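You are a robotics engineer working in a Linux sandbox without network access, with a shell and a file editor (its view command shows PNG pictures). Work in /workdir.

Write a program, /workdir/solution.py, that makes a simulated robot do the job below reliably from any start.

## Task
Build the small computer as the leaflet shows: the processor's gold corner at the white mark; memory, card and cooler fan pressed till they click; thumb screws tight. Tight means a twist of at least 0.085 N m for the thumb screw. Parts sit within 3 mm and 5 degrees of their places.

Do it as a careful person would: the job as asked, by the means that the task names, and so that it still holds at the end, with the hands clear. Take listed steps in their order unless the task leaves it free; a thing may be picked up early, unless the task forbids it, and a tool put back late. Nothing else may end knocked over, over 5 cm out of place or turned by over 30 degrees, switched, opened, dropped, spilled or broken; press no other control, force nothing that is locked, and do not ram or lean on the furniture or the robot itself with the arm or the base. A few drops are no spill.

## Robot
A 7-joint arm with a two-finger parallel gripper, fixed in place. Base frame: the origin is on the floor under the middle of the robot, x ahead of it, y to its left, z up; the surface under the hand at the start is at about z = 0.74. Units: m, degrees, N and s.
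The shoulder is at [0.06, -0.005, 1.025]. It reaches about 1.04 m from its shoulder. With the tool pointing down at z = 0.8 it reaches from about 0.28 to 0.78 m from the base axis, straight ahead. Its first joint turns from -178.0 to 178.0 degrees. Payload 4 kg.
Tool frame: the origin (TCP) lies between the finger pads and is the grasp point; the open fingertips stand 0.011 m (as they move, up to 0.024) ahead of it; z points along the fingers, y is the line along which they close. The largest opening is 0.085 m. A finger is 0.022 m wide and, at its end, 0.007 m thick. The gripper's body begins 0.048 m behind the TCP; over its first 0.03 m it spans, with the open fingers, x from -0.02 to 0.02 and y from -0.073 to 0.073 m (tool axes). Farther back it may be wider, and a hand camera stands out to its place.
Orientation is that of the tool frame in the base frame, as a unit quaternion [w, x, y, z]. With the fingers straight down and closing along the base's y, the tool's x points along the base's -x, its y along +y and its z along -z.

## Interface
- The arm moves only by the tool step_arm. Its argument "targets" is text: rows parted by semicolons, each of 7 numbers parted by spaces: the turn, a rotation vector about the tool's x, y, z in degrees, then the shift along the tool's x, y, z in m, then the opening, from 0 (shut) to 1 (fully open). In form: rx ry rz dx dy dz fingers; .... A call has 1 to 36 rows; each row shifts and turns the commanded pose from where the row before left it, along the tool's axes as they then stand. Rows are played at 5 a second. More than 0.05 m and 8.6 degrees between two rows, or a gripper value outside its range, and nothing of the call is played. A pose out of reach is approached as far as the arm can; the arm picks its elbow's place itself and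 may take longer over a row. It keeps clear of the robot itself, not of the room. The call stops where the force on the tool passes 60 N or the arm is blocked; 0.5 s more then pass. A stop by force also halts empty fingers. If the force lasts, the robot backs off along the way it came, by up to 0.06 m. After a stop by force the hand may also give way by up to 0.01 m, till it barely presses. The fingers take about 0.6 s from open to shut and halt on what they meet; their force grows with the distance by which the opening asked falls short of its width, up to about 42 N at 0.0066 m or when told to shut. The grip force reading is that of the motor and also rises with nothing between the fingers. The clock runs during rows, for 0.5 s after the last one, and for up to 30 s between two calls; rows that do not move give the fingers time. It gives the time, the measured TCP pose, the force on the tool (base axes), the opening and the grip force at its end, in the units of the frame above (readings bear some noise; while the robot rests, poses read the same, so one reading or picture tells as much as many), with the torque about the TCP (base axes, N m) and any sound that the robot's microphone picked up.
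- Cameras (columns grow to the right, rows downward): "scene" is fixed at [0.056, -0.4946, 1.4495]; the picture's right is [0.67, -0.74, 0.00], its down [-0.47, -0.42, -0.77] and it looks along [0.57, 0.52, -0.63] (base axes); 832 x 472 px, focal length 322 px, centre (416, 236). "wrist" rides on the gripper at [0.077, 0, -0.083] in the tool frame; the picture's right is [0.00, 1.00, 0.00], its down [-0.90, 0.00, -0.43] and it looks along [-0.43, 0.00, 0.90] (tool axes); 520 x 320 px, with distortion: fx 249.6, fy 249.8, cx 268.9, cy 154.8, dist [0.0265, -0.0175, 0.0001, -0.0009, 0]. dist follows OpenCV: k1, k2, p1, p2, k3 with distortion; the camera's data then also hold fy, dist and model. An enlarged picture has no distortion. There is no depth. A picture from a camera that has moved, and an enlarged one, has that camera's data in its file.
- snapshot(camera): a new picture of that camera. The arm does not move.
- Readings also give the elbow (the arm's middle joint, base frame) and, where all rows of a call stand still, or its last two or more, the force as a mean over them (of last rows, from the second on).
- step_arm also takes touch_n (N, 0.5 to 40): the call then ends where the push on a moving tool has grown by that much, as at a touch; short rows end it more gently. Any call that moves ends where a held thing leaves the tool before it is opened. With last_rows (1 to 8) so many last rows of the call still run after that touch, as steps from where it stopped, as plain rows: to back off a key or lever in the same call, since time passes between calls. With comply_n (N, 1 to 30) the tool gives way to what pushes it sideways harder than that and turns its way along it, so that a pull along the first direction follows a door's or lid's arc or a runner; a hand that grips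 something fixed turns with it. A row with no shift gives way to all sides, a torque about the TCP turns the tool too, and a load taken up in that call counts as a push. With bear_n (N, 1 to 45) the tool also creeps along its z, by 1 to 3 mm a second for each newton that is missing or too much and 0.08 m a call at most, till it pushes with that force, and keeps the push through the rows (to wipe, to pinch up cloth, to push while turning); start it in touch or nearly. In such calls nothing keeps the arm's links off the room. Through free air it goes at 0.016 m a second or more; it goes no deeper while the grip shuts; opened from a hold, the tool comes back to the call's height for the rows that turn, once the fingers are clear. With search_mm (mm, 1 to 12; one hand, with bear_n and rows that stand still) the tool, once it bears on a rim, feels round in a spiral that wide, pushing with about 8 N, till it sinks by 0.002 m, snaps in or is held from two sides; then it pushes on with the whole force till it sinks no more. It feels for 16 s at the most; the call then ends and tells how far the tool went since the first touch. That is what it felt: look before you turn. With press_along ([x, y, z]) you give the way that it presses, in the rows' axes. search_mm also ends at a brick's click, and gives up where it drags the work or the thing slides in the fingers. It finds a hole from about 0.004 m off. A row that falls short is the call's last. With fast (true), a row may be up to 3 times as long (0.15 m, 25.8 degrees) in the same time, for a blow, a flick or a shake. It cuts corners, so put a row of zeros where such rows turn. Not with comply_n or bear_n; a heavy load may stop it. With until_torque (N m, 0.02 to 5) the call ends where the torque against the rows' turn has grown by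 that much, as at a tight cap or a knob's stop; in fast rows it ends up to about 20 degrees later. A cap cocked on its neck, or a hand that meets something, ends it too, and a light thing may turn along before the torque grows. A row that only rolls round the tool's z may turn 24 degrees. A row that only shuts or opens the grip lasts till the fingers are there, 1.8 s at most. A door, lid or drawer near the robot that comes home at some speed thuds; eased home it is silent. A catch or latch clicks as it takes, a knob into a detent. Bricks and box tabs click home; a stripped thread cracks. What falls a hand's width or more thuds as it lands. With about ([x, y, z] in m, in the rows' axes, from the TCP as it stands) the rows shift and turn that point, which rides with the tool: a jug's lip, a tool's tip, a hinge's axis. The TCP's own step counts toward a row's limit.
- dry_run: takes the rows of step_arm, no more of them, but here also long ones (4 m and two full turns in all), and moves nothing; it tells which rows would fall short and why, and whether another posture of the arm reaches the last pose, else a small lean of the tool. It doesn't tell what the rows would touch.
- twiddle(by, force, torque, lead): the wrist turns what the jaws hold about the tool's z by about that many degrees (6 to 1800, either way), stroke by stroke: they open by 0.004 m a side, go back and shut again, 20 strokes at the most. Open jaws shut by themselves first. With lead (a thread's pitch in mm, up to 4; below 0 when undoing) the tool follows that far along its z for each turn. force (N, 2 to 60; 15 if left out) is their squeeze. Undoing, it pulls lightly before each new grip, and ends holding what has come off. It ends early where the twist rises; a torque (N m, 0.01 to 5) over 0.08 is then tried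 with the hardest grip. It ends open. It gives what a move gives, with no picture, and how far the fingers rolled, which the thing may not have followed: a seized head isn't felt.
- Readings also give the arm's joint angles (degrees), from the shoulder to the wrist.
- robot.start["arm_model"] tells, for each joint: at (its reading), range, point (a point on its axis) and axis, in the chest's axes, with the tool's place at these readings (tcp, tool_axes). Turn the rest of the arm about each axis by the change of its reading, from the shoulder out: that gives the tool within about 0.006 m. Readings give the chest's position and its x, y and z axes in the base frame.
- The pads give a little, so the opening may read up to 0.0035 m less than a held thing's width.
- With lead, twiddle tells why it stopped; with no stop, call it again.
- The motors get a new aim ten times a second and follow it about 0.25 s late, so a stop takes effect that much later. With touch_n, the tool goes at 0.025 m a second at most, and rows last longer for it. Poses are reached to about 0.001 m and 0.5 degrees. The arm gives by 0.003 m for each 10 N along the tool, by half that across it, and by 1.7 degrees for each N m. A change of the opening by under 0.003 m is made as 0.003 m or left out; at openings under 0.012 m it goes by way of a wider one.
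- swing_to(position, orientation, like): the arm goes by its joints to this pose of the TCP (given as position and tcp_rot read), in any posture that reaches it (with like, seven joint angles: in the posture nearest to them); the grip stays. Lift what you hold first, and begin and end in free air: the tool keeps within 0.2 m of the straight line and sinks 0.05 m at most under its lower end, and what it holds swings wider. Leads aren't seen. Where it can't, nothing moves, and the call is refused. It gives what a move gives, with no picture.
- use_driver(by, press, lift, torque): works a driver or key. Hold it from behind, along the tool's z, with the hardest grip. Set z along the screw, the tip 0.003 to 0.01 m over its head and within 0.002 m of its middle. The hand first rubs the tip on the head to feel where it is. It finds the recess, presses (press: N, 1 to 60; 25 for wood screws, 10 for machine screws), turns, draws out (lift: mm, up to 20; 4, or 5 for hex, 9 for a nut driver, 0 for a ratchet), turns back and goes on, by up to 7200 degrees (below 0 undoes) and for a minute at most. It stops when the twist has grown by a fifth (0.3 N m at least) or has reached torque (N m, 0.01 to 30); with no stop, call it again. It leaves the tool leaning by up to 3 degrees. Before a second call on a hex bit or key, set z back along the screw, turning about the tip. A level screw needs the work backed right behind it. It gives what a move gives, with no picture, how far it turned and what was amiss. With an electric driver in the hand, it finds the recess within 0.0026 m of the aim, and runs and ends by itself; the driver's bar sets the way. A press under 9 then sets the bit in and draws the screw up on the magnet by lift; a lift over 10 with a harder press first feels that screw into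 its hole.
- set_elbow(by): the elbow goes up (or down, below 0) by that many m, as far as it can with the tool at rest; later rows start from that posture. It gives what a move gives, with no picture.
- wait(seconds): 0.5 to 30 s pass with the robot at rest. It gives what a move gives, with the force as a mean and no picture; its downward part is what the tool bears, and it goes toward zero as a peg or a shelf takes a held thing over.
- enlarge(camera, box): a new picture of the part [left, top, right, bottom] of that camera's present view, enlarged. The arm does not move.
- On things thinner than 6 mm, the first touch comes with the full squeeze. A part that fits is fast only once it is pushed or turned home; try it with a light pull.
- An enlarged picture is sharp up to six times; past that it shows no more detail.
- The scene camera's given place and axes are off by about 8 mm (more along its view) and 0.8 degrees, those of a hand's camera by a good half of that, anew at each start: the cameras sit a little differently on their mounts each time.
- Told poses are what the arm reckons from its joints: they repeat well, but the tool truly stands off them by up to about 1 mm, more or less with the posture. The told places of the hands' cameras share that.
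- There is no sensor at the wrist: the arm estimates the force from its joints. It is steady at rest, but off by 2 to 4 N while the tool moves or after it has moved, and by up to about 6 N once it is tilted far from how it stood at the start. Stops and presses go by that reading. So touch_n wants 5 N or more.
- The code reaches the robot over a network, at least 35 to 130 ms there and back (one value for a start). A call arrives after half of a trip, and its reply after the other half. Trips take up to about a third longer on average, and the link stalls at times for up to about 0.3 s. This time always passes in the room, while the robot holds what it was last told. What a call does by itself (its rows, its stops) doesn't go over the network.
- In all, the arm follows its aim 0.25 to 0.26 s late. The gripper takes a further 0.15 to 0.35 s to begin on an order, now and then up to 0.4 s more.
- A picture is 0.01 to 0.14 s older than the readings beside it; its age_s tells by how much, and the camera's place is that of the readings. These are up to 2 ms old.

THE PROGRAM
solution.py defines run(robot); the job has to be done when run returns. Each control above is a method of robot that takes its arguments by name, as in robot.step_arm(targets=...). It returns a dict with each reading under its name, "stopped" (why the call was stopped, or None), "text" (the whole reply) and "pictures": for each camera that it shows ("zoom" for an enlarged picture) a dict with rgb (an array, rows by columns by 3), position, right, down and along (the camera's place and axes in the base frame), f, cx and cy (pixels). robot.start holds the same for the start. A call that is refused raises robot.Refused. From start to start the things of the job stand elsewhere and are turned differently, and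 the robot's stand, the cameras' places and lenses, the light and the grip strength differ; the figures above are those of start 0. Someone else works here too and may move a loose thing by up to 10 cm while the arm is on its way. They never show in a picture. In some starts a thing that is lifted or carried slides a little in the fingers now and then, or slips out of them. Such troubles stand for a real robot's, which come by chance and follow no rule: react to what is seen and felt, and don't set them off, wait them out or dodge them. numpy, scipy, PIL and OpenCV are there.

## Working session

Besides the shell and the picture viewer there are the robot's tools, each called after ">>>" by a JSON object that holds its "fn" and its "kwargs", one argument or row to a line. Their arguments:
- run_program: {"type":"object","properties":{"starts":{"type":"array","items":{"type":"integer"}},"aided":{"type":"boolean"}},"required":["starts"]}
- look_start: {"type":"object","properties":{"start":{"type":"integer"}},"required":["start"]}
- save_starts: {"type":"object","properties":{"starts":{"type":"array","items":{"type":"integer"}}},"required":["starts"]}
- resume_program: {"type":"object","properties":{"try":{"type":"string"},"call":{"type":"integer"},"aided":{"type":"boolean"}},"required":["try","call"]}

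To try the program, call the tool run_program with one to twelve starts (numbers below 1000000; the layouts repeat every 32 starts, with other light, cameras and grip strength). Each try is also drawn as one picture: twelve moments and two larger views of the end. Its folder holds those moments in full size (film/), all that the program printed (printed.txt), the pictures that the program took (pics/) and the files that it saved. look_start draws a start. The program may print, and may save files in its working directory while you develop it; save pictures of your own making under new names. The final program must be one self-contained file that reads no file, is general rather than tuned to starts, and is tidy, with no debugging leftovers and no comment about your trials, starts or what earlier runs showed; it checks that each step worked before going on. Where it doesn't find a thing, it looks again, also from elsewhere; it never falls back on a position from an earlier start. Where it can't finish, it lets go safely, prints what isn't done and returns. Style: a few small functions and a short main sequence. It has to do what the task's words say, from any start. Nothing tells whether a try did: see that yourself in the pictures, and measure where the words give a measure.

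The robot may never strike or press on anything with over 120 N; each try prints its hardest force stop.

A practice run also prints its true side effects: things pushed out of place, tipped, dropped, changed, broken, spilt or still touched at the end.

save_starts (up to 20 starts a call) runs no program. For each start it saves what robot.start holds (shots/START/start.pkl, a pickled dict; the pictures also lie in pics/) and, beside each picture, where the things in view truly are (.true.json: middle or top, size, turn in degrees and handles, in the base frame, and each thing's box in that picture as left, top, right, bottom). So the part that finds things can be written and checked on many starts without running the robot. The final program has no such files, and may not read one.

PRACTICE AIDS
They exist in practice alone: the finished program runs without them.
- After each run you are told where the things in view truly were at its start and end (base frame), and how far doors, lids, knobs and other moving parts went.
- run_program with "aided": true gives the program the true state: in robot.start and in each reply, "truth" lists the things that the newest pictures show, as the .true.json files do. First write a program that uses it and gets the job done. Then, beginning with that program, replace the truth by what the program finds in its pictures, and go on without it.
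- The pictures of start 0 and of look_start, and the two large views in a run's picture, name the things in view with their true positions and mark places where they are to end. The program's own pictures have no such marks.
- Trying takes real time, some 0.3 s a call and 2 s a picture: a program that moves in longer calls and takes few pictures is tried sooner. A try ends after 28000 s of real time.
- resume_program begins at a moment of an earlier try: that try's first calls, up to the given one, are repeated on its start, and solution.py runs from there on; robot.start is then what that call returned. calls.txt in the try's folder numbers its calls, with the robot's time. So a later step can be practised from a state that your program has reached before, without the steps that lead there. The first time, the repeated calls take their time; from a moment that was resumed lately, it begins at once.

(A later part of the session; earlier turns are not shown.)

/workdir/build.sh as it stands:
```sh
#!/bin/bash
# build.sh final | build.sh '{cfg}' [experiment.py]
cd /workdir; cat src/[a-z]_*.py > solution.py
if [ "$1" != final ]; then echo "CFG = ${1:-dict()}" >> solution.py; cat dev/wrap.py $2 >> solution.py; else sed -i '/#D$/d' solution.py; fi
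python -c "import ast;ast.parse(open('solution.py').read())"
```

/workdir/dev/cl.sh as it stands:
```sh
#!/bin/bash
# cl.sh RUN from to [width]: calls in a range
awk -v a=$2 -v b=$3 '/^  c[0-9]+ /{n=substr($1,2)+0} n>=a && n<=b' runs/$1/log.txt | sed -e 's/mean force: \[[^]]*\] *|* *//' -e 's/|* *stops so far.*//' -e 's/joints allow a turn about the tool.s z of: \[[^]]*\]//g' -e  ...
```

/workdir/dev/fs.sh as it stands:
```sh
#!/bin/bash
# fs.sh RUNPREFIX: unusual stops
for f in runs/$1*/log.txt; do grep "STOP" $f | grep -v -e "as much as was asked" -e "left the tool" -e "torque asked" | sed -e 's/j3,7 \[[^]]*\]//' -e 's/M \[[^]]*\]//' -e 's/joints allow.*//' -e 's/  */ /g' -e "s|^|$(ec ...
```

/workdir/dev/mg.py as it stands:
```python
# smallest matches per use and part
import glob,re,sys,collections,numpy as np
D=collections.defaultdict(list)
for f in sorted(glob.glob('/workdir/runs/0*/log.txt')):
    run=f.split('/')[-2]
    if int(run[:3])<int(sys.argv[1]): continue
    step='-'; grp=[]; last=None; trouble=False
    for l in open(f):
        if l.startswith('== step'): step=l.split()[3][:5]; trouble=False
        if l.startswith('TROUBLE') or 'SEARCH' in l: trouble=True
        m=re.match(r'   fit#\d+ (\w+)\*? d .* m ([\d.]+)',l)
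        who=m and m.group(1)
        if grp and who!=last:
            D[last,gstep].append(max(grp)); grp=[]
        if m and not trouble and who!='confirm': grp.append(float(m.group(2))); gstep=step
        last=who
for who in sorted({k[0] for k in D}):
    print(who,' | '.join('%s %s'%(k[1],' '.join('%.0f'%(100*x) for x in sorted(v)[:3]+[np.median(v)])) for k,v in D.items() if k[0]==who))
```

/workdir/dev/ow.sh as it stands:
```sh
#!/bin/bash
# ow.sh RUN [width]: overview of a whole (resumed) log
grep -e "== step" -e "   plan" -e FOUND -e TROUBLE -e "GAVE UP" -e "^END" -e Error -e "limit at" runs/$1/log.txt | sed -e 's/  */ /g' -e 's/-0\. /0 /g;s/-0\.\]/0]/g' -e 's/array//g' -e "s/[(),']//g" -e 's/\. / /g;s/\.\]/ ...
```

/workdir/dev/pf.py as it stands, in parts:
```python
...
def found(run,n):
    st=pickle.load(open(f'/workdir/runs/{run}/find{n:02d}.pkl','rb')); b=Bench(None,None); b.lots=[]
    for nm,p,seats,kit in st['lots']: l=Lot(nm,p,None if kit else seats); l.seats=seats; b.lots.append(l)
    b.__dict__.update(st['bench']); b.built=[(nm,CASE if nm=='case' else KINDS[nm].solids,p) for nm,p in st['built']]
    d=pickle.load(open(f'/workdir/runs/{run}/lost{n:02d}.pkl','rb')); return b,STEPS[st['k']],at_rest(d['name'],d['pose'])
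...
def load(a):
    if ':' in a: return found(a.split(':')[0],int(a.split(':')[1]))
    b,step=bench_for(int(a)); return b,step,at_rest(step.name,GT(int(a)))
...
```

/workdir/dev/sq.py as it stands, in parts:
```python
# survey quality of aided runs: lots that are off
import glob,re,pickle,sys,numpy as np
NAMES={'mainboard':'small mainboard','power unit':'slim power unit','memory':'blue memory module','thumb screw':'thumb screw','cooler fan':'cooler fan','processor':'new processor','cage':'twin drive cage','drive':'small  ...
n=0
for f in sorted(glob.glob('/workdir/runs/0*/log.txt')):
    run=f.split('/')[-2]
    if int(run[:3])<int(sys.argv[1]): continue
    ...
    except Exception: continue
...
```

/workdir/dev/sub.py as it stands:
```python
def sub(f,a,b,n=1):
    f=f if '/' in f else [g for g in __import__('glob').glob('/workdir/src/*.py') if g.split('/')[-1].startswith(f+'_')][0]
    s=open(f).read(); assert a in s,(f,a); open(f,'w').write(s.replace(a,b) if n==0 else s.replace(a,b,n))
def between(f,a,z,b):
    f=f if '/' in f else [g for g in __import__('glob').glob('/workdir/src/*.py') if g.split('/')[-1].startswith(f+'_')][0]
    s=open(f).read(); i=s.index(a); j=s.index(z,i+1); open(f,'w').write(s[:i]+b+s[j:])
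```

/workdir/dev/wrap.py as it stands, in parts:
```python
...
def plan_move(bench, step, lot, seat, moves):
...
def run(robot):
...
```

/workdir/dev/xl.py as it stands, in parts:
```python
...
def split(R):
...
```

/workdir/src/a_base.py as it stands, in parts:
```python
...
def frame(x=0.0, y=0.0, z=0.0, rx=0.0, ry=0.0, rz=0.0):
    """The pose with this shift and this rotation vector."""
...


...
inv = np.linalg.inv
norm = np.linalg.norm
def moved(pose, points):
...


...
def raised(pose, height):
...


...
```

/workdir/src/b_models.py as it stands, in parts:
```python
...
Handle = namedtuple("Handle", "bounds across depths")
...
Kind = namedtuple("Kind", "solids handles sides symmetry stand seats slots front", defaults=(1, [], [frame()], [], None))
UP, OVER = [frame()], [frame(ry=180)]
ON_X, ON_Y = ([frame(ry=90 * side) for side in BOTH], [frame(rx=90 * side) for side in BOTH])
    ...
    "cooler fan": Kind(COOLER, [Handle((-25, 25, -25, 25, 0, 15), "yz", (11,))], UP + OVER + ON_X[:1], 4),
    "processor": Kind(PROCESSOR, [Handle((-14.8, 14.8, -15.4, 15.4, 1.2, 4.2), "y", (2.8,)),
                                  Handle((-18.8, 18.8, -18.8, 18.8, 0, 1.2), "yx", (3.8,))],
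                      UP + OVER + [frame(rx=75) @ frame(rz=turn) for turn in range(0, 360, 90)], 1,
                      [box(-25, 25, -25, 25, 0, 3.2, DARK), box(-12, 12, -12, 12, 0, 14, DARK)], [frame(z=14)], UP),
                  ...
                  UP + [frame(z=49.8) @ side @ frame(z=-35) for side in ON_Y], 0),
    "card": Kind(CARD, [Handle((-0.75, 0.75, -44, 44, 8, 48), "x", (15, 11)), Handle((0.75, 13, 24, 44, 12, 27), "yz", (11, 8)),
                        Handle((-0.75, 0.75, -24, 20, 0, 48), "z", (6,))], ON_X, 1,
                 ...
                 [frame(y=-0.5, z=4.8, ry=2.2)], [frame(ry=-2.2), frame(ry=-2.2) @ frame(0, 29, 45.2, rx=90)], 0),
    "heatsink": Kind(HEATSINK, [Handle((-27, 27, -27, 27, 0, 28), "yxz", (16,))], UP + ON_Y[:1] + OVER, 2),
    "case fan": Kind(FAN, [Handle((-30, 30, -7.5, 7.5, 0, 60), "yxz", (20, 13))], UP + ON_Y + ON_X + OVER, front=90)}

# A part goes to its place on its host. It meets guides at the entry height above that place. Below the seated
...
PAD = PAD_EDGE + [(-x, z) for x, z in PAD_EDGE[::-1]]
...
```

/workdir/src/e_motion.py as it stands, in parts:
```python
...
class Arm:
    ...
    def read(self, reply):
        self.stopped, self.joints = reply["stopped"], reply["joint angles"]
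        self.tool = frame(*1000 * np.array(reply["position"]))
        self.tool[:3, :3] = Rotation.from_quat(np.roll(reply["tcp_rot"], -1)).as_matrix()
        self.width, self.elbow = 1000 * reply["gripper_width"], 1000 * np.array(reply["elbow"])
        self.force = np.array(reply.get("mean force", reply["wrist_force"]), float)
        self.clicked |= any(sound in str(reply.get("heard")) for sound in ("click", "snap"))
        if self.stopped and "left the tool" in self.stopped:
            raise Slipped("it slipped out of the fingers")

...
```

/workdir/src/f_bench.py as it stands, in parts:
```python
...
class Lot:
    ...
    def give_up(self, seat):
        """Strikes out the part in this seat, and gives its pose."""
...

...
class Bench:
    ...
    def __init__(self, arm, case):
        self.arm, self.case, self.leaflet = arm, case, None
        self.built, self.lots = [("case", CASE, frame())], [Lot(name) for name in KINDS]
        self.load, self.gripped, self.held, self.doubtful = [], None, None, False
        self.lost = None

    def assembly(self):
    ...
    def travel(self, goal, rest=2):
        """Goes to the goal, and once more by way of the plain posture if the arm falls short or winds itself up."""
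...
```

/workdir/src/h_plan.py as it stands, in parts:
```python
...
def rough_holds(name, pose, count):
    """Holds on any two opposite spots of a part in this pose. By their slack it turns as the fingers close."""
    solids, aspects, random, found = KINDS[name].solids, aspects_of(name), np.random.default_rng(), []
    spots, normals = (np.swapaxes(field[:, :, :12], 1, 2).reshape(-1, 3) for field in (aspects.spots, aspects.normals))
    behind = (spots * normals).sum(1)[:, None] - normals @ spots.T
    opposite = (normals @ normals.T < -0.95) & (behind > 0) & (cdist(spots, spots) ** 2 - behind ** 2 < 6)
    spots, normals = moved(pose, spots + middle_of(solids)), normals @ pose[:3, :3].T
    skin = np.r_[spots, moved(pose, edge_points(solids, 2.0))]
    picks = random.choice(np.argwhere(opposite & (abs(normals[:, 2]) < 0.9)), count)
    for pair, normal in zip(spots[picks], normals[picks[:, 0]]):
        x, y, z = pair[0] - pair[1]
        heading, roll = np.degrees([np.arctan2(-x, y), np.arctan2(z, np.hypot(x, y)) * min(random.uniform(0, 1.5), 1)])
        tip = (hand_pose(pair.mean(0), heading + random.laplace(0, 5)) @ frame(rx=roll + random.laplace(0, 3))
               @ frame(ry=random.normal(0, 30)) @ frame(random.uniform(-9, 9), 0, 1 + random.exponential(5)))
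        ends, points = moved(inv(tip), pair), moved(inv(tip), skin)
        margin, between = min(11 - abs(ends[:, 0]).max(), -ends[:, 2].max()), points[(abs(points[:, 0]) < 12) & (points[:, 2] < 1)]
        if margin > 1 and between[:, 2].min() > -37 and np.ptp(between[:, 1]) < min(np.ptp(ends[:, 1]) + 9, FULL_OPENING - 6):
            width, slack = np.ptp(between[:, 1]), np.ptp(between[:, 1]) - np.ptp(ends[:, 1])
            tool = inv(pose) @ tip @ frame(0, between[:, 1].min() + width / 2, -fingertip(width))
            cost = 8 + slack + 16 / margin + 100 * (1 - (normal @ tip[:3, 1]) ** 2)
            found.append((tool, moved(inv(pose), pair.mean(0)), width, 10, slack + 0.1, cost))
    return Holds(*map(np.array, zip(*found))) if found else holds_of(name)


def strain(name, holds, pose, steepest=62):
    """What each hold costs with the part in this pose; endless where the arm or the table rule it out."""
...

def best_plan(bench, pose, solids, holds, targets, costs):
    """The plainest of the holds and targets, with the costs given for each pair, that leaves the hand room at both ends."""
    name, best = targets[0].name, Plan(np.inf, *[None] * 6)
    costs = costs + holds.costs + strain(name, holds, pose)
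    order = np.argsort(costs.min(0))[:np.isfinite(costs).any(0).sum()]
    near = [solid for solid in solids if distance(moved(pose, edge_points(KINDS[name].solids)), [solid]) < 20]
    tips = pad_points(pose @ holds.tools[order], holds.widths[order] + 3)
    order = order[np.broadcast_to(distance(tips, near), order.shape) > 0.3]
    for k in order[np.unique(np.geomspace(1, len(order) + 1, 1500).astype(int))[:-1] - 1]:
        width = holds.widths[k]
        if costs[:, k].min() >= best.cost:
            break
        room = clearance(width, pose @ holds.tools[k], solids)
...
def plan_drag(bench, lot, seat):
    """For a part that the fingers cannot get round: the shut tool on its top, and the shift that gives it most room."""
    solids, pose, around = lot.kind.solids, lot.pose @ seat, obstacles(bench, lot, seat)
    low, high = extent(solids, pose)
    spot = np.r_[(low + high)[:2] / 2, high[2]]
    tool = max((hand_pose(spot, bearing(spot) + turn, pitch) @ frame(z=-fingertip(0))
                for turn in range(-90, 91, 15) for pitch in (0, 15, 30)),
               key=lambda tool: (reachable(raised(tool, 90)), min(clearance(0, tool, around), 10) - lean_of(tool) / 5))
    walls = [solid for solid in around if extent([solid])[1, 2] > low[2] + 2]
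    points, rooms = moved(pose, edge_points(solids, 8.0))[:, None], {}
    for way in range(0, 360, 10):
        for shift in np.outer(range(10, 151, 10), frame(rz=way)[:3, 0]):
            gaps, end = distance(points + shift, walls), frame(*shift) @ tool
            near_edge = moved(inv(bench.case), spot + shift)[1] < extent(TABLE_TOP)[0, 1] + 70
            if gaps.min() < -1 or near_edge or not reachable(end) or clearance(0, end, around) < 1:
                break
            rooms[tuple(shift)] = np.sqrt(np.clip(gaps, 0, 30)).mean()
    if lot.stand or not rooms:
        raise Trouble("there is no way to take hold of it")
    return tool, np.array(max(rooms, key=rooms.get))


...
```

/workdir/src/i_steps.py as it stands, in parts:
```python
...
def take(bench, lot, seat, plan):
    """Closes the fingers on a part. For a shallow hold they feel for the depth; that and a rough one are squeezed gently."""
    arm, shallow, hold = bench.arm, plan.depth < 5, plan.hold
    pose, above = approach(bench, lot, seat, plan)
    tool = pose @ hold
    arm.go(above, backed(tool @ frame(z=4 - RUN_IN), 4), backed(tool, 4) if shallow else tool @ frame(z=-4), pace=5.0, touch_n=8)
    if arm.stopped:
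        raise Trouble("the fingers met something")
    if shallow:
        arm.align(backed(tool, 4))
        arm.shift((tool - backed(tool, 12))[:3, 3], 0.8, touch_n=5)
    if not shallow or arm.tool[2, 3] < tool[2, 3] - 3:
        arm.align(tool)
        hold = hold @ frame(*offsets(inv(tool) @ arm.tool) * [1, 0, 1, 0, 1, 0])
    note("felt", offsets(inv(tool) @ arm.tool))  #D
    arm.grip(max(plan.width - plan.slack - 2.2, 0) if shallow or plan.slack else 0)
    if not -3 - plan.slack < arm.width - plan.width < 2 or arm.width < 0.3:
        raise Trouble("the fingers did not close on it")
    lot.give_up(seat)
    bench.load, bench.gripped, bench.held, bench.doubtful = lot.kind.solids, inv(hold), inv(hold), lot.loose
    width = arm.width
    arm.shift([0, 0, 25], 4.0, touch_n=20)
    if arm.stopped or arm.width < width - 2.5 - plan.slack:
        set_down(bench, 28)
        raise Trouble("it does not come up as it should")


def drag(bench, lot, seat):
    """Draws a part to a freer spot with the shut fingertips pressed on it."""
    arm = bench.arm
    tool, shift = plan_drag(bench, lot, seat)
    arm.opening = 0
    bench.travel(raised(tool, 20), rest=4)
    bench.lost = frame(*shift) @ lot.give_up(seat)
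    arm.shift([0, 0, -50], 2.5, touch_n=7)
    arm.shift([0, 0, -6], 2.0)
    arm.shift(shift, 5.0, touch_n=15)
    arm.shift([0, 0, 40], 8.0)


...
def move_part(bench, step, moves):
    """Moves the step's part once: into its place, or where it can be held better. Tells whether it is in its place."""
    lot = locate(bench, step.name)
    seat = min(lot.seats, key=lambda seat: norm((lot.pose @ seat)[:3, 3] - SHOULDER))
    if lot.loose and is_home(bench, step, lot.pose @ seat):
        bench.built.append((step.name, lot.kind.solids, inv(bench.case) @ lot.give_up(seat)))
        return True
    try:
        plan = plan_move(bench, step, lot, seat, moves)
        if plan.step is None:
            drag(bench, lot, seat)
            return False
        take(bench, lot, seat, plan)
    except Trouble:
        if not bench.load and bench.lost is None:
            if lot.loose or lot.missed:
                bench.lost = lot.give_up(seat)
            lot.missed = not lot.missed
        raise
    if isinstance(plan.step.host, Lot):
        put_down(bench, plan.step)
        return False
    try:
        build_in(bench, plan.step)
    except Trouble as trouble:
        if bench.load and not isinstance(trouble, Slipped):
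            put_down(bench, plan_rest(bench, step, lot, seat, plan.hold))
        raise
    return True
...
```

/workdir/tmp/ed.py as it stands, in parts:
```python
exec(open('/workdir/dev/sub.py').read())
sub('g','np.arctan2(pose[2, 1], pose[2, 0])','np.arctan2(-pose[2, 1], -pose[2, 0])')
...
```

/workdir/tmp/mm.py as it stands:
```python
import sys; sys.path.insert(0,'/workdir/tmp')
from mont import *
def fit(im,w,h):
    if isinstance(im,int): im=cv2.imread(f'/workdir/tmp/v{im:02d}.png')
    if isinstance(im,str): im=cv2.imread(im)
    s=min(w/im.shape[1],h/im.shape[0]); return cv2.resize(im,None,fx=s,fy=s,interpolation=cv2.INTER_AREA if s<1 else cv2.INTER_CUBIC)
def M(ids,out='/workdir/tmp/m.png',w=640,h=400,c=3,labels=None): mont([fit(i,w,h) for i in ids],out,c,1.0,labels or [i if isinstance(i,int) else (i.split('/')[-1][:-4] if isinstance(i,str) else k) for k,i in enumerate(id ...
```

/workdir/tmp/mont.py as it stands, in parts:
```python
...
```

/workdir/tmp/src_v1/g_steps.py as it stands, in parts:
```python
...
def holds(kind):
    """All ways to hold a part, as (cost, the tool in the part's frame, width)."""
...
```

View /workdir/tmp/m.png

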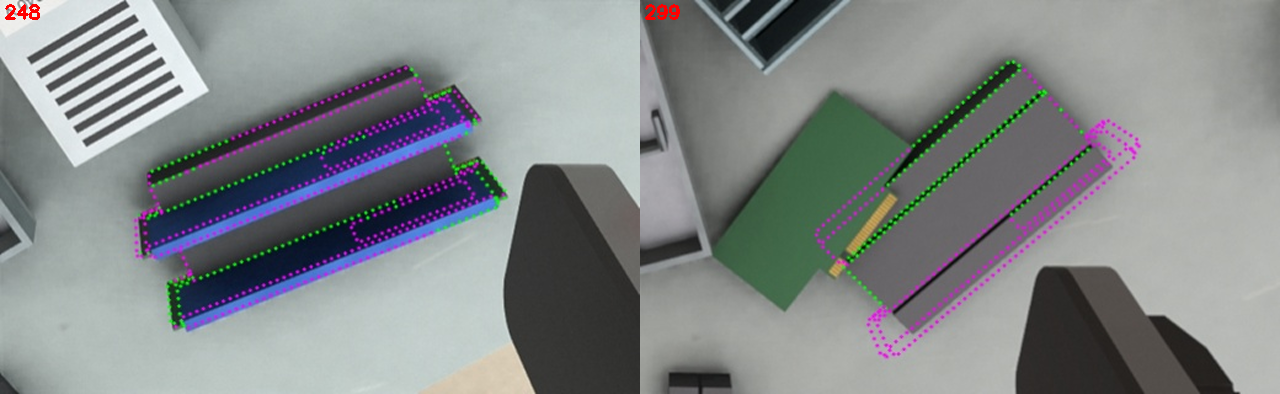

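```bash
cd /workdir && export OMP_NUM_THREADS=1 && python - <<'E'
exec(open('/workdir/dev/sub.py').read())
s=open('/workdir/src/b_models.py').read()
i=s.index('    "card": Kind('); j=s.index('    "heatsink": Kind('); card=s[i:j]; s=s[:i]+s[j:]
s=s.replace('UP + ON_Y + ON_X + OVER, front=90)}\n','UP + ON_Y + ON_X + OVER, front=90),\n'+card[:-2]+'}\n')
open('/workdir/src/b_models.py','w').write(s)
sub('b','''"y", (2.8,)),
''','''"y", (2.8,)),
                                  Handle((-14.8, 14.8, -15.4, 15.4, 1.8, 4.2), "x", (2.2,)),
''')
sub('e','''        self.width, self.elbow = 1000 * reply["gripper_width"], 1000 * np.array(reply["elbow"])
''','''        self.width, self.squeeze = 1000 * reply["gripper_width"], reply["grasp_force"]
        self.elbow = 1000 * np.array(reply["elbow"])
''')
sub('i','''< 2 or arm.width < 0.3:''','''< 2 or arm.width < 0.3 or arm.squeeze < 3:''')
sub('h','''            found.append((tool, moved(inv(pose), pair.mean(0)), width, 10, slack + 0.1, cost))
''','''            depth = pair[:, 2].max() - moved(tip, [(x, 0, z) for x, z in PAD])[:, 2].min()
            found.append((tool, moved(inv(pose), pair.mean(0)), width, depth, slack + 0.1, cost))
''')
sub('f','''        self.lost = None
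''','''        self.lost, self.failed_holds = None, []
''')
sub('h','''def best_plan(bench''','''def repeat_costs(bench, tools):
    """What keeps the hand from taking hold again in a pose that has failed more than once."""
    failures = sum((norm((tools - failed)[:, :3, 3], axis=1) < 20) & (norm((tools - failed)[:, :3, :3], axis=(1, 2)) < 0.6)
                   for failed in bench.failed_holds)
    return 8 * np.maximum(failures - 1, 0)


def best_plan(bench''')
sub('h','''    costs = costs + holds.costs + strain(name, holds, pose)
''','''    costs = costs + holds.costs + strain(name, holds, pose) + repeat_costs(bench, pose @ holds.tools)
''')
sub('h','if lot.stand or not rooms:','if not rooms:')
sub('i','''    tool, shift = plan_drag(bench, lot, seat)
    arm.opening = 0
    bench.travel(raised(tool, 20), rest=4)
    bench.lost = frame(*shift) @ lot.give_up(seat)
''','''    bench.lost = lot.give_up(seat)
    tool, shift = plan_drag(bench, lot, seat)
    arm.opening = 0
    bench.travel(raised(tool, 20), rest=4)
''')
sub('i','''    arm.shift(shift, 5.0, touch_n=15)
''','''    arm.shift(shift, 5.0, touch_n=15)
    bench.lost = frame(*shift) @ bench.lost
''')
sub('i','''    try:
        plan = plan_move(bench, step, lot, seat, moves)
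        if plan.step is None:
            drag(bench, lot, seat)
            return False
        take(bench, lot, seat, plan)
    except Trouble:
''','''    plan = plan_move(bench, step, lot, seat, moves)
    if plan.step is None:
        drag(bench, lot, seat)
        return False
    try:
        take(bench, lot, seat, plan)
    except Trouble:
        bench.failed_holds.append(lot.pose @ seat @ plan.hold)
''')
E
python dev/pn.py tmp/pn_new.pkl 3 | cut -c1-200; python dev/pf.py 040_start68:2 040_start82:1 040_start71:1 040_start71:3 040_start66:2 040_start64:4 040_start77:7| cut -c1-200; grep -h "grip<take" runs/03[1-9]*/log.txt runs/040*/log.txt | sed 's/.* w \([0-9.]*\) g \([0-9.]*\).*/\2 \1/' | sort -n | awk '$1<12{printf "%s/%s ",$2,$1}' | cut -c1-900
```

```text
3 proce 11/0 11/0 11/0 11/0 11/0 11/0 11/0 11/0 11/0 11/0 11/0 11/0 11/0 11/0 11/0 11/0 11/0 11/0 11/0 11/0
040_start68:2 proces: c17 GOAL w30 d2 0>0 3s
040_start82:1 proces: c14 GOAL w30 d2 0>0 3s
040_start71:1 proces: c16 GOAL w30 d2 7>0 2s
040_start71:3 proces: c15 GOAL w30 d2 5>0 2s
040_start66:2 proces: c14 GOAL w30 d2 0>0 2s
040_start64:4 proces: ROUGH1 c50 table w38 d4 6>39 +z | c11 GOAL w31 d3 0>0 3s
040_start77:7 proces: c17 GOAL w31 d3 27>7 2s
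27.2/0.0 51.5/2.6 
```

```bash
cd /workdir; cat > dev/oc.sh <<'E'
#!/bin/bash
# oc.sh RUNPREFIX: compact chains of practice drops
for d in runs/$1*; do echo "${d##*start}: $(dev/ow.sh $(basename $d) 200 | awk '/== step/{if($3!=s){printf "\n  <%s %s>",$3,$4; s=$3}; next} /TROUBLE practice/{printf " |"; next} /TROUBLE/{t=$0; sub(/TROUBLE (Trouble|Slipped|Refusal)/,"",t); sub(/it slipped out of the fingers/,"SLIP",t); sub(/ call /," c",t); printf " [%s]", t; next} /limit at/{printf " !FORCE %s!",$1; next} /GAVE UP/{printf " GAVEUP"; next} /FOUND/{match($0,/tilt [0-9]+ [0-9]+/); split(substr($0,RSTART+5,RLENGTH-5),a," "); d=a[1]-a[2]; printf " f%s:%s%s", $2, a[2], (d>4||d<-4)?"(true " a[1] ")":""; next} / plan/{printf " %s", ($2=="TABLE")?"T":($2=="STAND")?"S":($2=="NONE")?"DRAG":"G"}')"; done
E
chmod +x dev/oc.sh; ./build.sh 'dict(count=5, drop=(1,3,4), times=5, seed=6)' dev/e8.py
```

```text
(no output)
```

>>> {"fn": "run_program", "kwargs": {
  "starts": [65,69,76,80],
  "aided": true
}}

```text
start 65: the program ran to its end; ended at 2113 s after 938 calls; force stops 0; side effects: none; picture: runs/041_start65/film.png
truly, at the start (base frame, m): small mainboard middle [0.169, 0.642, 0.768], turned -42.0 degrees; new processor middle [0.189, 0.369, 0.756], turned -20.0 degrees; small heatsink middle [0.118, 0.464, 0.757], turned 137.0 degrees; slim power unit middle [0.475, 0.024, 0.761], turned 41.0 degrees; twin drive cage middle [0.567, 0.265, 0.763], turned -22.0 degrees; small hard drive middle [0.693, 0.149, 0.78], turned -52.0 degrees; small hard drive middle [0.713, 0.122, 0.78], turned -52.0 degrees; white case fan middle [0.825, 0.222, 0.77], turned -140.0 degrees; cooler fan middle [-0.022, 0.545, 0.747], turned -9.0 degrees; blue memory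 module middle [0.514, 0.108, 0.76], turned -61.0 degrees; blue memory module middle [0.542, 0.123, 0.76], turned -61.0 degrees; network card middle [0.386, 0.189, 0.769], turned -40.0 degrees; memory stand middle [0.528, 0.116, 0.746], turned -61.0 degrees; card stand middle [0.385, 0.198, 0.746], turned 50.0 degrees; drive stand middle [0.703, 0.135, 0.751], turned 38.0 degrees
truly, at the end (base frame, m): small mainboard middle [0.356, 0.462, 0.77], turned -45.0 degrees; small heatsink middle [0.379, 0.465, 0.782], turned 135.0 degrees; twin drive cage middle [0.567, 0.265, 0.763], turned -22.0 degrees; small hard drive middle [0.693, 0.149, 0.78], turned -52.0 degrees; small hard drive middle [0.713, 0.122, 0.78], turned -52.0 degrees; white case fan middle [0.825, 0.222, 0.77], turned -140.0 degrees; thumb screw middle [0.248, 0.322, 0.763], turned -43.0 degrees; thumb screw middle [0.442, 0.439, 0.769], turned 116.0 degrees; thumb screw middle [0.247, 0.462, 0.769], turned -21.0 degrees; cooler fan middle [-0.022, 0.545, 0.747], turned -9.0 degrees; blue memory module middle [0.514, 0.108, 0.76], turned -61.0 degrees; blue memory module middle [0.542, 0.123, 0.76], turned -61.0 degrees; network card middle [0.386, 0.189, 0.769], turned -40.0 degrees; small computer case middle [0.398, 0.407, 0.775], turned -45.0 degrees; leaflet middle [0.62, 0.504, 0.873], turned -46.0 degrees; screw stand middle [0.279, 0.293, 0.748], turned -43.0 degrees

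start 69: the program ran to its end; ended at 2572 s after 1092 calls; force stops 0; side effects: none; picture: runs/041_start69/film.png
truly, at the start (base frame, m): small mainboard middle [0.293, 0.6, 0.768], turned -49.0 degrees; new processor middle [0.24, 0.268, 0.756], turned -42.0 degrees; small heatsink middle [0.222, 0.447, 0.757], turned 114.0 degrees; slim power unit middle [0.621, 0.174, 0.761], turned -45.0 degrees; twin drive cage middle [0.674, 0.114, 0.763], turned -35.0 degrees; small hard drive middle [0.749, 0.098, 0.78], turned -46.0 degrees; small hard drive middle [0.772, 0.074, 0.78], turned -46.0 degrees; white case fan middle [0.667, -0.09, 0.77], turned 133.0 degrees; thumb screw middle [0.332, 0.264, 0.763], turned -52.0 degrees; thumb screw middle [0.358, 0.231, 0.763], turned -52.0 degrees; thumb screw middle [0.384, 0.198, 0.763], turned -52.0 degrees; cooler fan middle [0.153, 0.519, 0.747], turned 158.0 degrees; blue memory module middle [0.514, 0.029, 0.76], turned -75.0 degrees; blue memory module middle [0.545, 0.037, 0.76], turned -75.0 degrees; network card middle [0.441, 0.126, 0.769], turned -47.0 degrees; processor rest middle [0.24, 0.268, 0.747], turned -42.0 degrees
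truly, at the end (base frame, m): small mainboard middle [0.427, 0.392, 0.77], turned -45.0 degrees; small heatsink middle [0.45, 0.395, 0.782], turned -45.0 degrees; slim power unit middle [0.621, 0.174, 0.761], turned -45.0 degrees; twin drive cage middle [0.674, 0.114, 0.763], turned -35.0 degrees; small hard drive middle [0.749, 0.098, 0.78], turned -46.0 degrees; small hard drive middle [0.772, 0.074, 0.78], turned -46.0 degrees; white case fan middle [0.667, -0.09, 0.77], turned 133.0 degrees; thumb screw middle [0.512, 0.368, 0.769], turned 118.0 degrees; thumb screw middle [0.318, 0.392, 0.769], turned 90.0 degrees; thumb screw middle [0.384, 0.196, 0.763], turned -50.0 degrees; cooler fan middle [0.153, 0.519, 0.747], turned 158.0 degrees; blue memory module middle [0.514, 0.029, 0.76], turned -75.0 degrees; blue memory module middle [0.545, 0.037, 0.76], turned -75.0 degrees; network card middle [0.441, 0.126, 0.769], turned -47.0 degrees; small computer case middle [0.468, 0.337, 0.775], turned -45.0 degrees; screw stand middle [0.357, 0.229, 0.748], turned -52.0 degrees

start 76: the program ran to its end; ended at 1936 s after 858 calls; force stops 0; side effects: none; picture: runs/041_start76/film.png
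truly, at the start (base frame, m): small mainboard middle [0.289, 0.697, 0.768], turned -47.0 degrees; new processor middle [0.227, 0.378, 0.756], turned -29.0 degrees; small heatsink middle [0.185, 0.51, 0.757], turned -164.0 degrees; slim power unit middle [0.631, 0.336, 0.761], turned -41.0 degrees; twin drive cage middle [0.633, 0.19, 0.763], turned -26.0 degrees; small hard drive middle [0.703, 0.147, 0.78], turned -52.0 degrees; small hard drive middle [0.724, 0.12, 0.78], turned -52.0 degrees; white case fan middle [0.82, 0.263, 0.77], turned 167.0 degrees; thumb screw middle [0.297, 0.327, 0.763], turned -36.0 degrees; thumb screw middle [0.331, 0.302, 0.763], turned -36.0 degrees; thumb screw middle [0.365, 0.278, 0.763], turned -36.0 degrees; cooler fan middle [0.06, 0.564, 0.747], turned 78.0 degrees; blue memory module middle [0.481, 0.114, 0.76], turned -32.0 degrees; blue memory module middle [0.498, 0.141, 0.76], turned -32.0 degrees; network card middle [0.391, 0.212, 0.769], turned -61.0 degrees; card stand middle [0.393, 0.221, 0.746], turned 29.0 degrees
truly, at the end (base frame, m): small mainboard middle [0.392, 0.498, 0.77], turned -45.0 degrees; small heatsink middle [0.415, 0.501, 0.782], turned -45.0 degrees; slim power unit middle [0.631, 0.336, 0.761], turned -41.0 degrees; twin drive cage middle [0.633, 0.19, 0.763], turned -26.0 degrees; small hard drive middle [0.703, 0.147, 0.78], turned -52.0 degrees; small hard drive middle [0.724, 0.12, 0.78], turned -52.0 degrees; white case fan middle [0.82, 0.263, 0.77], turned 167.0 degrees; thumb screw middle [0.283, 0.498, 0.769], turned 162.0 degrees; thumb screw middle [0.477, 0.474, 0.769], turned 116.0 degrees; thumb screw middle [0.366, 0.277, 0.763], turned -36.0 degrees; cooler fan middle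 [0.06, 0.564, 0.747], turned 78.0 degrees; blue memory module middle [0.481, 0.114, 0.76], turned -32.0 degrees; blue memory module middle [0.498, 0.141, 0.76], turned -32.0 degrees; network card middle [0.391, 0.212, 0.769], turned -61.0 degrees; small computer case middle [0.433, 0.443, 0.775], turned -45.0 degrees; screw stand middle [0.332, 0.302, 0.748], turned -36.0 degrees

start 80: the program ran to its end; ended at 6578 s after 2475 calls; force stops 0; side effects: mini screw on the floor; picture: runs/041_start80/film.png
truly, at the start (base frame, m): small mainboard middle [0.252, 0.663, 0.768], turned -40.0 degrees; new processor middle [0.233, 0.362, 0.756], turned -50.0 degrees; small heatsink middle [0.188, 0.493, 0.757], turned 157.0 degrees; slim power unit middle [0.701, 0.283, 0.761], turned -41.0 degrees; twin drive cage middle [0.651, 0.049, 0.763], turned 131.0 degrees; small hard drive middle [0.829, 0.25, 0.78], turned -56.0 degrees; small hard drive middle [0.848, 0.222, 0.78], turned -56.0 degrees; white case fan middle [0.824, 0.086, 0.77], turned -113.0 degrees; thumb screw middle [0.304, 0.327, 0.763], turned -63.0 degrees; thumb screw middle [0.323, 0.29, 0.763], turned -63.0 degrees; thumb screw middle [0.343, 0.252, 0.763], turned -63.0 degrees; cooler fan middle [0.055, 0.578, 0.747], turned 21.0 degrees; blue memory module middle [0.584, 0.151, 0.76], turned -23.0 degrees; blue memory module middle [0.597, 0.18, 0.76], turned -23.0 degrees; network card middle [0.429, 0.182, 0.769], turned -65.0 degrees; memory stand middle [0.591, 0.165, 0.746], turned -23.0 degrees
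truly, at the end (base frame, m): small mainboard middle [0.427, 0.462, 0.77], turned -45.0 degrees; small heatsink middle [0.449, 0.465, 0.782], turned 135.0 degrees; slim power unit middle [0.701, 0.283, 0.761], turned -41.0 degrees; twin drive cage middle [0.651, 0.049, 0.763], turned 131.0 degrees; thumb screw middle [0.301, 0.332, 0.763], turned -68.0 degrees; cooler fan middle [0.055, 0.578, 0.747], turned 21.0 degrees; blue memory module middle [0.585, 0.151, 0.76], turned -23.0 degrees; blue memory module middle [0.597, 0.18, 0.76], turned -23.0 degrees; network card middle [0.43, 0.182, 0.769], turned -65.0 degrees; small computer case middle [0.468, 0.407, 0.775], turned -45.0 degrees; leaflet middle [0.685, 0.608, 0.873], turned -48.0 degrees; screw stand middle [0.316, 0.293, 0.748], turned -67.0 degrees; processor rest middle [0.233, 0.363, 0.747], turned -50.0 degrees; card stand middle [0.432, 0.191, 0.746], turned 25.0 degrees; board rest middle [0.252, 0.663, 0.747], turned -40.0 degrees; memory stand middle [0.591, 0.165, 0.746], turned -23.0 degrees
gave up 1 thumb screw
gave up 2 thumb screw
```

```bash
cd /workdir; dev/oc.sh 041 | cut -c1-1100 | head -30; dev/fs.sh 041 | grep limit | cut -c1-200 | head -5
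```

```text
65:  G
  <1 thumb> G | f1:0 G | f2:90 S f3:0 G | f4:91 S f5:0 G | f6:88 T f7:90 S f8:0 G | f9:90 T f10:89 T f11:90 S f12:0 G
  <2 thumb> G
  <3 processor> G | f13:17 G | f14:14 G | f15:13 G | f16:11 G | f17:6 G
  <4 heatsink> G | f18:14 G | f19:12 G | f20:12 G | f21:12 G | f22:16 G
69:  G
  <1 thumb> G | f1:126 T f2:89 T f3:90 S f4:1 G | f5:88 T f6:91 S f7:0 G | f8:90 S f9:1 G | f10:90 T f11:89 S f12:0 G | f13:90 T [the fingers did not close on it c512] f14:90 S f15:1 G
  <2 thumb> G
  <3 processor> G | f16:9 G [the fingers did not close on it c676] f17:14 G | f18:12 G | f19:10 DRAG f20:10 DRAG f21:11 G | f22:11 G | f23:0 G
  <4 heatsink> G | f24:20 G | f25:10 G | f26:0 G | f27:0 G | f28:34 G
76:  G
  <1 thumb> G | f1:88 S f2:0 G | f3:90 T f4:90 S f5:0 G | f6:90 S f7:0 G | f8:90 S f9:0 G | f10:0 G
  <2 thumb> G
  <3 processor> G | f11:14 G | f12:10 G | f13:11 G | f14:10 G | f15:10 G
  <4 heatsink> G | f16:12 G | f17:13 G | f18:12 G | f19:0 G | f20:0 G
80:  G
  <1 thumb> G | f1:179 T f2:90 S f3:0 G | f4:90 S f5:0 G | f6:89 S f7:0 G | f8:180 T f9:90 S [its place is not where it was c477] f10:89 S f11:0 G | f12:90 S [SLIP c592] [it was not found c669] [it was not found c746] [it was not found c826] [it was not found c906] [it was not found c983] [it was not found c1063] [it was not found c1143] [it was not found c1223] [it was not found c1303] GAVEUP
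  <2 thumb> G [it is not where it was c1310] G [it is not where it was c1319] [it was not found c1399] [it was not found c1479] [it was not found c1556] [it was not found c1633] [it was not found c1713] [it was not found c1793] [it was not found c1873] [it was not found c1950] GAVEUP
  <3 processor> G | f13:14 T f14:1 G | f15:179 DRAG f16:179 T f17:180 T f18:0 G | f19:21 G | f20:23 G | f21:14 G
  <4 heatsink> G | f22:14 G | f23:14 G | f24:12 G | f25:34 G | f26:12 G
```

```bash
cd /workdir; cat > dev/tt.py <<'E'
# truth over time: tt.py RUN NAME
import pickle,sys
T=pickle.load(open(f'/workdir/runs/{sys.argv[1]}/truth.pkl','rb')); seen=[]; lo,hi=(int(a) for a in sys.argv[3:5])
last=None
for k in sorted(T):
    c=sorted((*[round(1000*x) for x in t['centre']],t['tilt']) for t in T[k] if sys.argv[2] in t['name'])
    if c and c!=last and lo<=k<=hi: print(k,*c)
    last=c or last
E
python dev/tt.py 041_start80 screw 440 1320 | cut -c1-150 | head -30; dev/cl.sh 041_start80 585 594 160 | head -16
```

```text
440 (295, 330, 763, 0) (308, 295, 764, 30) (314, 293, 748, 0) (317, 290, 771, 0)
441 (295, 330, 763, 0) (309, 295, 765, 28) (314, 293, 748, 0) (317, 291, 779, 0)
442 (295, 330, 763, 0) (309, 294, 765, 28) (314, 293, 748, 0) (319, 290, 791, 1)
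447 (295, 330, 763, 0) (307, 295, 764, 32) (313, 293, 748, 0) (316, 292, 775, 1)
449 (294, 331, 763, 0) (306, 295, 764, 33) (312, 293, 748, 0) (315, 292, 771, 1)
450 (296, 330, 763, 0) (305, 295, 764, 43) (312, 291, 748, 0) (320, 290, 771, 5)
451 (296, 329, 763, 0) (305, 294, 764, 43) (312, 291, 748, 0) (319, 287, 771, 6)
454 (296, 329, 763, 0) (304, 294, 764, 44) (312, 291, 748, 0) (319, 287, 771, 6)
455 (296, 329, 763, 0) (304, 294, 764, 44) (312, 291, 748, 0) (319, 287, 779, 6)
456 (296, 329, 763, 0) (304, 294, 764, 44) (312, 291, 748, 0) (315, 292, 791, 1)
461 (296, 329, 763, 0) (304, 294, 764, 44) (312, 291, 748, 0) (314, 290, 774, 1)
462 (296, 329, 763, 0) (304, 294, 764, 44) (312, 291, 748, 0) (315, 291, 774, 1)
464 (296, 329, 763, 0) (304, 294, 764, 44) (312, 291, 748, 0) (314, 291, 774, 1)
466 (296, 329, 763, 0) (304, 294, 764, 45) (312, 291, 748, 0) (315, 291, 771, 1)
467 (301, 332, 763, 0) (302, 297, 763, 90) (315, 290, 770, 25) (317, 294, 748, 0)
468 (301, 332, 763, 0) (302, 296, 763, 90) (313, 289, 770, 25) (316, 293, 748, 0)
469 (301, 332, 763, 0) (302, 296, 763, 90) (314, 289, 770, 25) (316, 293, 748, 0)
472 (301, 332, 763, 0) (302, 296, 763, 90) (314, 289, 779, 25) (316, 293, 748, 0)
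473 (301, 332, 763, 0) (302, 296, 763, 90) (315, 290, 793, 14) (316, 293, 748, 0)
478 (301, 332, 763, 0) (302, 296, 763, 90) (541, 84, 790, 13)
479 (301, 332, 763, 0) (302, 296, 763, 90) (540, 84, 755, 13)
480 (301, 332, 763, 0) (302, 296, 763, 90) (526, 112, 747, 90)
509 (301, 332, 763, 0) (302, 296, 763, 90) (526, 113, 747, 90)
510 (301, 332, 763, 0) (302, 296, 763, 90) (525, 113, 772, 90)
511 (301, 332, 763, 0) (302, 296, 763, 90) (316, 292, 790, 1) (316, 293, 748, 0)
516 (301, 332, 763, 0) (302, 296, 763, 90) (316, 293, 748, 0) (331, 254, 774, 1)
517 (301, 332, 763, 0) (302, 296, 763, 90) (316, 293, 748, 0) (331, 253, 774, 1)
518 (301, 332, 763, 0) (302, 296, 763, 90) (316, 293, 748, 0) (331, 253, 773, 1)
519 (301, 332, 763, 0) (302, 296, 763, 90) (316, 293, 748, 0) (331, 253, 771, 1)
520 (301, 332, 763, 0) (302, 296, 763, 90) (316, 293, 748, 0) (330, 253, 779, 1)
 c585 1310s go<travel<approach 24 [265.9 304.9 845.6] F [-3.2 0.8 1.4] w 39.3 g 0.1 
 fit#276 approach d [ 0.56 0.03 -0.44 -0.63 0 0. ] m 0.47
 c587 1312s go<move<approach 3 [266. 303.7 811.8] F [-4.0 1.1 1.0] w 19.2 g 0.0 
 c588 1314s go<take 11 t8 [281.2 302. 787.3] F [-3.8 0.6 0.6] w 19.2 g 0.1 
 c589 1315s go<move<align 3 [283.7 300.8 783.6] F [-4.8 -0.9 -1.0] w 19.2 g 0.1 
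felt [-0.22 0.07 0.13 0.03 -0.06 -0.17]
 c590 1317s grip<take 3 [283.7 300.8 783.6] F [-5.1 -0.8 -0.5] w 13.6 g 47.9 
 c591 1319s shift<take 8 t20 [283.5 300.7 808.1] F [-2.9 -0.2 -2.2] w 13.6 g 47.7 
 c592 1326s go<travel<insert 36 [322.6 275.7 874.3] F [-2.7 2.8 1.1] w 0.0 g 34.9 STOP stopped in row 29: the held thing left the tool; the commanded pose is no
TROUBLE Slipped('it slipped out of the fingers') call 592
 c593 1327s grip<let_go 3 [323. 275.8 874.2] F [-2.1 2.0 0.9] w 12.8 g 0.1 | heard: thud
 c594 1329s shift<let_go 7 [315.3 292.1 892.7] F [-1.7 -2.2 0.1] w 12.8 g 0.1 
```

```bash
cd /workdir && python dev/tt.py 041_start80 screw 330 440 | cut -c1-130 | tail -22; dev/cl.sh 041_start80 335 432 140 | grep -e "fit#" -e FOUND -e plan -e "^depth" -e "^searched" | grep -v measure_held | tail -32
```

```text
408 (304, 326, 763, 0) (319, 290, 764, 24) (323, 288, 748, 0) (344, 252, 791, 0)
413 (303, 327, 763, 0) (317, 292, 764, 28) (322, 290, 748, 0) (324, 287, 775, 0)
414 (303, 327, 763, 0) (317, 292, 765, 28) (322, 290, 748, 0) (324, 287, 775, 0)
415 (303, 327, 763, 0) (317, 292, 765, 28) (322, 290, 748, 0) (324, 287, 774, 0)
416 (303, 327, 763, 0) (316, 292, 765, 29) (322, 290, 748, 0) (325, 287, 774, 0)
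417 (303, 327, 763, 0) (316, 292, 765, 30) (322, 290, 748, 0) (325, 287, 771, 0)
418 (303, 327, 763, 0) (316, 292, 765, 29) (322, 290, 748, 0) (325, 287, 779, 0)
419 (303, 327, 763, 0) (316, 292, 765, 29) (322, 290, 748, 0) (325, 288, 792, 0)
420 (303, 327, 763, 0) (316, 292, 765, 29) (322, 290, 748, 0) (324, 288, 792, 0)
424 (303, 327, 763, 0) (316, 292, 764, 33) (322, 290, 748, 0) (324, 290, 775, 1)
425 (302, 327, 763, 0) (315, 292, 764, 31) (321, 290, 748, 0) (323, 290, 775, 0)
426 (301, 328, 763, 0) (315, 292, 764, 30) (320, 290, 748, 0) (323, 290, 774, 0)
427 (301, 328, 763, 0) (314, 292, 764, 30) (320, 290, 748, 0) (323, 290, 774, 0)
428 (299, 328, 763, 0) (313, 292, 764, 30) (318, 291, 748, 0) (322, 290, 771, 0)
429 (299, 328, 763, 0) (313, 292, 765, 28) (318, 291, 748, 0) (321, 291, 779, 0)
430 (299, 328, 763, 0) (313, 292, 765, 28) (318, 291, 748, 0) (323, 289, 791, 0)
435 (298, 328, 763, 0) (311, 293, 764, 33) (317, 291, 748, 0) (319, 290, 775, 1)
436 (298, 328, 763, 0) (311, 293, 764, 33) (316, 291, 748, 0) (318, 289, 775, 1)
437 (297, 329, 763, 0) (310, 293, 764, 32) (316, 291, 748, 0) (318, 289, 775, 0)
438 (297, 329, 763, 0) (310, 294, 764, 32) (316, 292, 748, 0) (318, 290, 775, 1)
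439 (297, 329, 763, 0) (310, 294, 764, 31) (316, 292, 748, 0) (318, 290, 774, 0)
440 (295, 330, 763, 0) (308, 295, 764, 30) (314, 293, 748, 0) (317, 290, 771, 0)
 fit#147 refit_lots d [-0.04 0.07 -0.38 0. 0. 0.35] m 0.68
 fit#148 refit_lots* d [-0.07 0.08 -0.19 0. 0. 0.24] m 0.67
 fit#149 refit_lots d [-0.18 0 0.09 0. 0. 0.31] m 0.81
 fit#150 refit_lots* d [-0.11 -0.02 0.05 0. 0. 0.33] m 0.81
 FOUND 8 thumb screw [ -93. -117. 6.] up [-0.01 0. -1. ] m 0.69 ('true off' array([ 0.3 -0.6 0.7]) 'tilt' 180 180 'yaw' -152.0 101)
 plan ('TABLE' array([-1. 0. 0.])) hold [-15.67 -2.51 -6.5 ] [0.53 0.06 0.84] lean 33 58 [ 9.56 9.72 0.72 14.56] cost 77
 fit#153 approach d [0.35 0.43 0.3 0. 0. 0. ] m 0.65
 fit#154 refit_lots d [-0.13 0.06 -0.13 0 0 -0.14] m 0.67
 fit#155 refit_lots* d [-0.13 0.06 -0.11 0 0 -0.19] m 0.68
 fit#156 refit_lots d [-0.31 0.01 0.09 0 0. -0.02] m 0.83
 fit#157 refit_lots* d [-0.36 0.01 0. 0 0. -0.05] m 0.83
 FOUND 9 thumb screw [-178. -138. -2.] up [-0.88 0.47 0. ] m 0.64 ('true off' array([ 0.7 -0.9 0.5]) 'tilt' 90 90 'yaw' 61.0 -119)
 plan ('STAND' array([0. 0. 1.])) hold [-19.51 0. 32.82] [ 0.79 0 -0.61] lean 37 53 [14. 12.5 0. 26. ] cost 48
 fit#161 approach d [ 0.01 1.15 -0.32 0.37 0. 0 ] m 0.58
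 fit#167 measure_host d [ 0.69 -0.79 0.7 0. 0 -0.26] m 0.56
 fit#168 measure_host* d [-41.21 -0.66 0.19 0. 0 -0.17] m 0.73
depth [-0.4 -0.52 7.95 -0.09 0.12 -0.17]
 fit#174 measure_host d [ 0.53 -0.7 0.81 0. 0 -0.17] m 0.55
 fit#175 measure_host* d [-41.3 -0.65 0.18 0. 0 -0.07] m 0.69
depth [ 0.71 -0.61 7.83 -0.06 -0.1 -0.11]
 fit#181 measure_host d [ 0.59 -0.51 0.69 0. 0 -0.17] m 0.54
 fit#182 measure_host* d [-40.8 -0.36 0.69 0. 0 -0.18] m 0.77
depth [-0.95 -0.71 7.81 -0.2 -0.07 0.01]
 fit#188 measure_host d [-2.1 -0.79 0.4 0. 0. 0.03] m 0.53
 fit#189 measure_host* d [-2.26 -0.83 0.13 0 0. 9.26] m 0.37
depth [ 0.6 0.3 7.77 0.02 -0.24 0.08]
 fit#195 measure_host d [-2.47 -2.99 -0.11 0. 0. -0.13] m 0.51
 fit#196 measure_host* d [-2.41 -3.05 0.07 0 0. 5.85] m 0.35
```

```bash
cd /workdir && python dev/tt.py 041_start80 screw 330 408 | cut -c1-130 | tail -8; python - <<'E'
exec(open('/workdir/tmp/mm.py').read())
M(['/workdir/runs/041_start80/fits/%d.jpg'%k for k in (167,168)],w=640,h=400,c=2)
E
python - <<'E'
import glob,re
for f in sorted(glob.glob('/workdir/runs/0[34]*/log.txt')):
    t=open(f).read(); run=f.split('/')[-2]
    for a in re.finditer(r'fit#(\d+) (\w+) d \[.*\] m ([\d.]+).*\n   fit#\d+ \w+\* d \[(.*)\] m ([\d.]+)',t):
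        n,far=float(a.group(3)),float(a.group(5)); d=[float(x) for x in a.group(4).split()]
        if far>max(n+.1,.5): print(run[:3]+'/'+run[9:],a.group(1),a.group(2)[:9],'%.2f>%.2f'%(n,far),'%.0f,%.0f,%.0f'%(d[0],d[1],d[5]),end=' | ')
E
```

```text
397 (304, 326, 763, 0) (319, 290, 764, 24) (323, 288, 748, 0) (344, 252, 774, 0)
398 (304, 326, 763, 0) (319, 290, 764, 24) (323, 288, 748, 0) (344, 252, 771, 0)
399 (304, 326, 763, 0) (319, 290, 764, 24) (323, 288, 748, 0) (344, 252, 779, 0)
400 (304, 326, 763, 0) (319, 290, 764, 24) (323, 288, 748, 0) (344, 252, 791, 0)
405 (304, 326, 763, 0) (319, 290, 764, 24) (323, 288, 748, 0) (343, 252, 774, 0)
406 (304, 326, 763, 0) (319, 290, 764, 24) (323, 288, 748, 0) (344, 253, 771, 0)
407 (304, 326, 763, 0) (319, 290, 764, 24) (323, 288, 748, 0) (343, 253, 779, 0)
408 (304, 326, 763, 0) (319, 290, 764, 24) (323, 288, 748, 0) (344, 252, 791, 0)
036/32 28 measure_h 0.17>0.97 8,-29,24 | 037/44 181 refit_lot 0.32>0.61 -6,3,0 | 037/45 199 refit_lot 0.30>0.60 4,-5,4 | 037/49 135 refit_lot 0.23>0.53 -3,8,7 | 037/51 329 refit_lot 0.35>0.54 -8,-0,0 | 041/80 167 measure_h 0.56>0.73 -41,-1,-0 | 041/80 174 measure_h 0.55>0.69 -41,-1,-0 | 041/80 181 measure_h 0.54>0.77 -41,-0,-0 | 041/80 244 measure_h 0.08>0.69 41,1,-6 | 
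```

View /workdir/tmp/m.png

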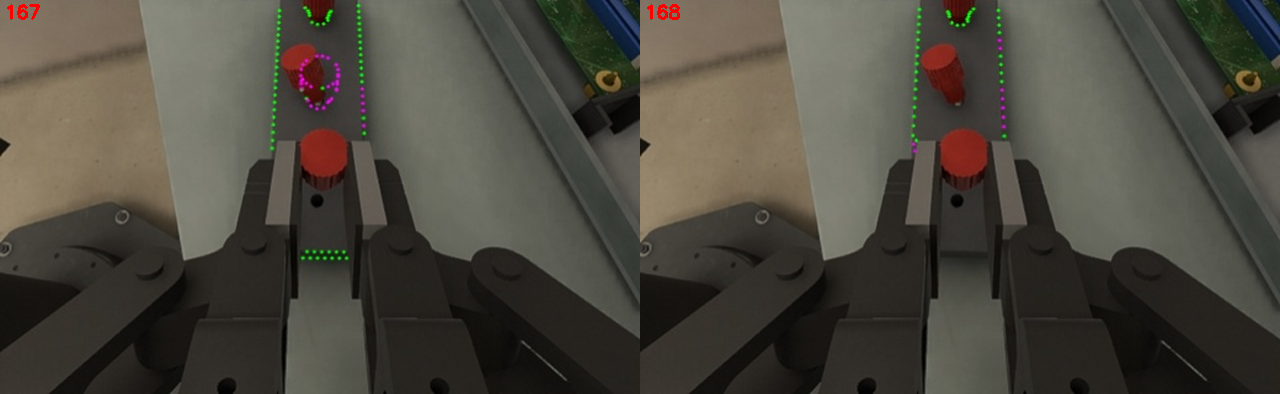

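```bash
cd /workdir && python dev/tt.py 041_start80 "thumb" 0 335 | cut -c1-110 | grep -B2 -m1 "764, 2" ; echo; python dev/tt.py 041_start80 "thumb" 586 2400 | cut -c1-110 | head -8; dev/cl.sh 041_start80 1300 1400 140 | grep -e likely -e FOUND -e share -e inspect -e approach\ d | head -20
```

```text
251 (304, 326, 763, 0) (324, 289, 763, 0) (343, 252, 789, 1)
252 (304, 326, 763, 0) (324, 289, 763, 0) (340, 255, 854, 6)
253 (304, 326, 763, 0) (319, 290, 764, 24) (438, 258, 747, 90)

591 (301, 332, 763, 0) (302, 297, 787, 90) (410, -53, 7, 90)
592 (301, 332, 763, 0) (308, 187, 732, 58) (410, -53, 7, 90)
593 (231, 4, 53, 90) (301, 332, 763, 0) (410, -53, 7, 90)
1964 (232, 4, 53, 90) (301, 332, 763, 0) (410, -53, 7, 90)
1965 (231, 4, 53, 90) (301, 332, 763, 0) (410, -53, 7, 90)
 likely 10 0.19
 c1307 3488s go<travel<inspect 18 [ 308.8 292.8 1044.1] F [0.9 -0.2 0.8] w 85.2 g 0.2 
 fit#583 inspect d [-0.25 -0.37 0 0. 0. 0.05] m 0.67
 fit#584 approach d [ 2.73 2.26 -0.15 0 0. 0. ] m 0.04
 c1316 3505s go<travel<inspect 7 [ 307.2 291.2 1045.8] F [1.8 0.7 0.0] w 85.2 g 0.1 
 fit#587 inspect d [ 0.07 0.08 0 0. 0. -0.02] m 0.66
 fit#588 approach d [ 2.77 3.7 -0.43 0. 0. 0 ] m 0.05
 likely 10 0.11
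 likely 10 0.07
 likely 10 0.12
 likely 10 0.14
 likely 10 0.0
 likely 10 0.03
 likely 10 0.08
 likely 10 0.13
```

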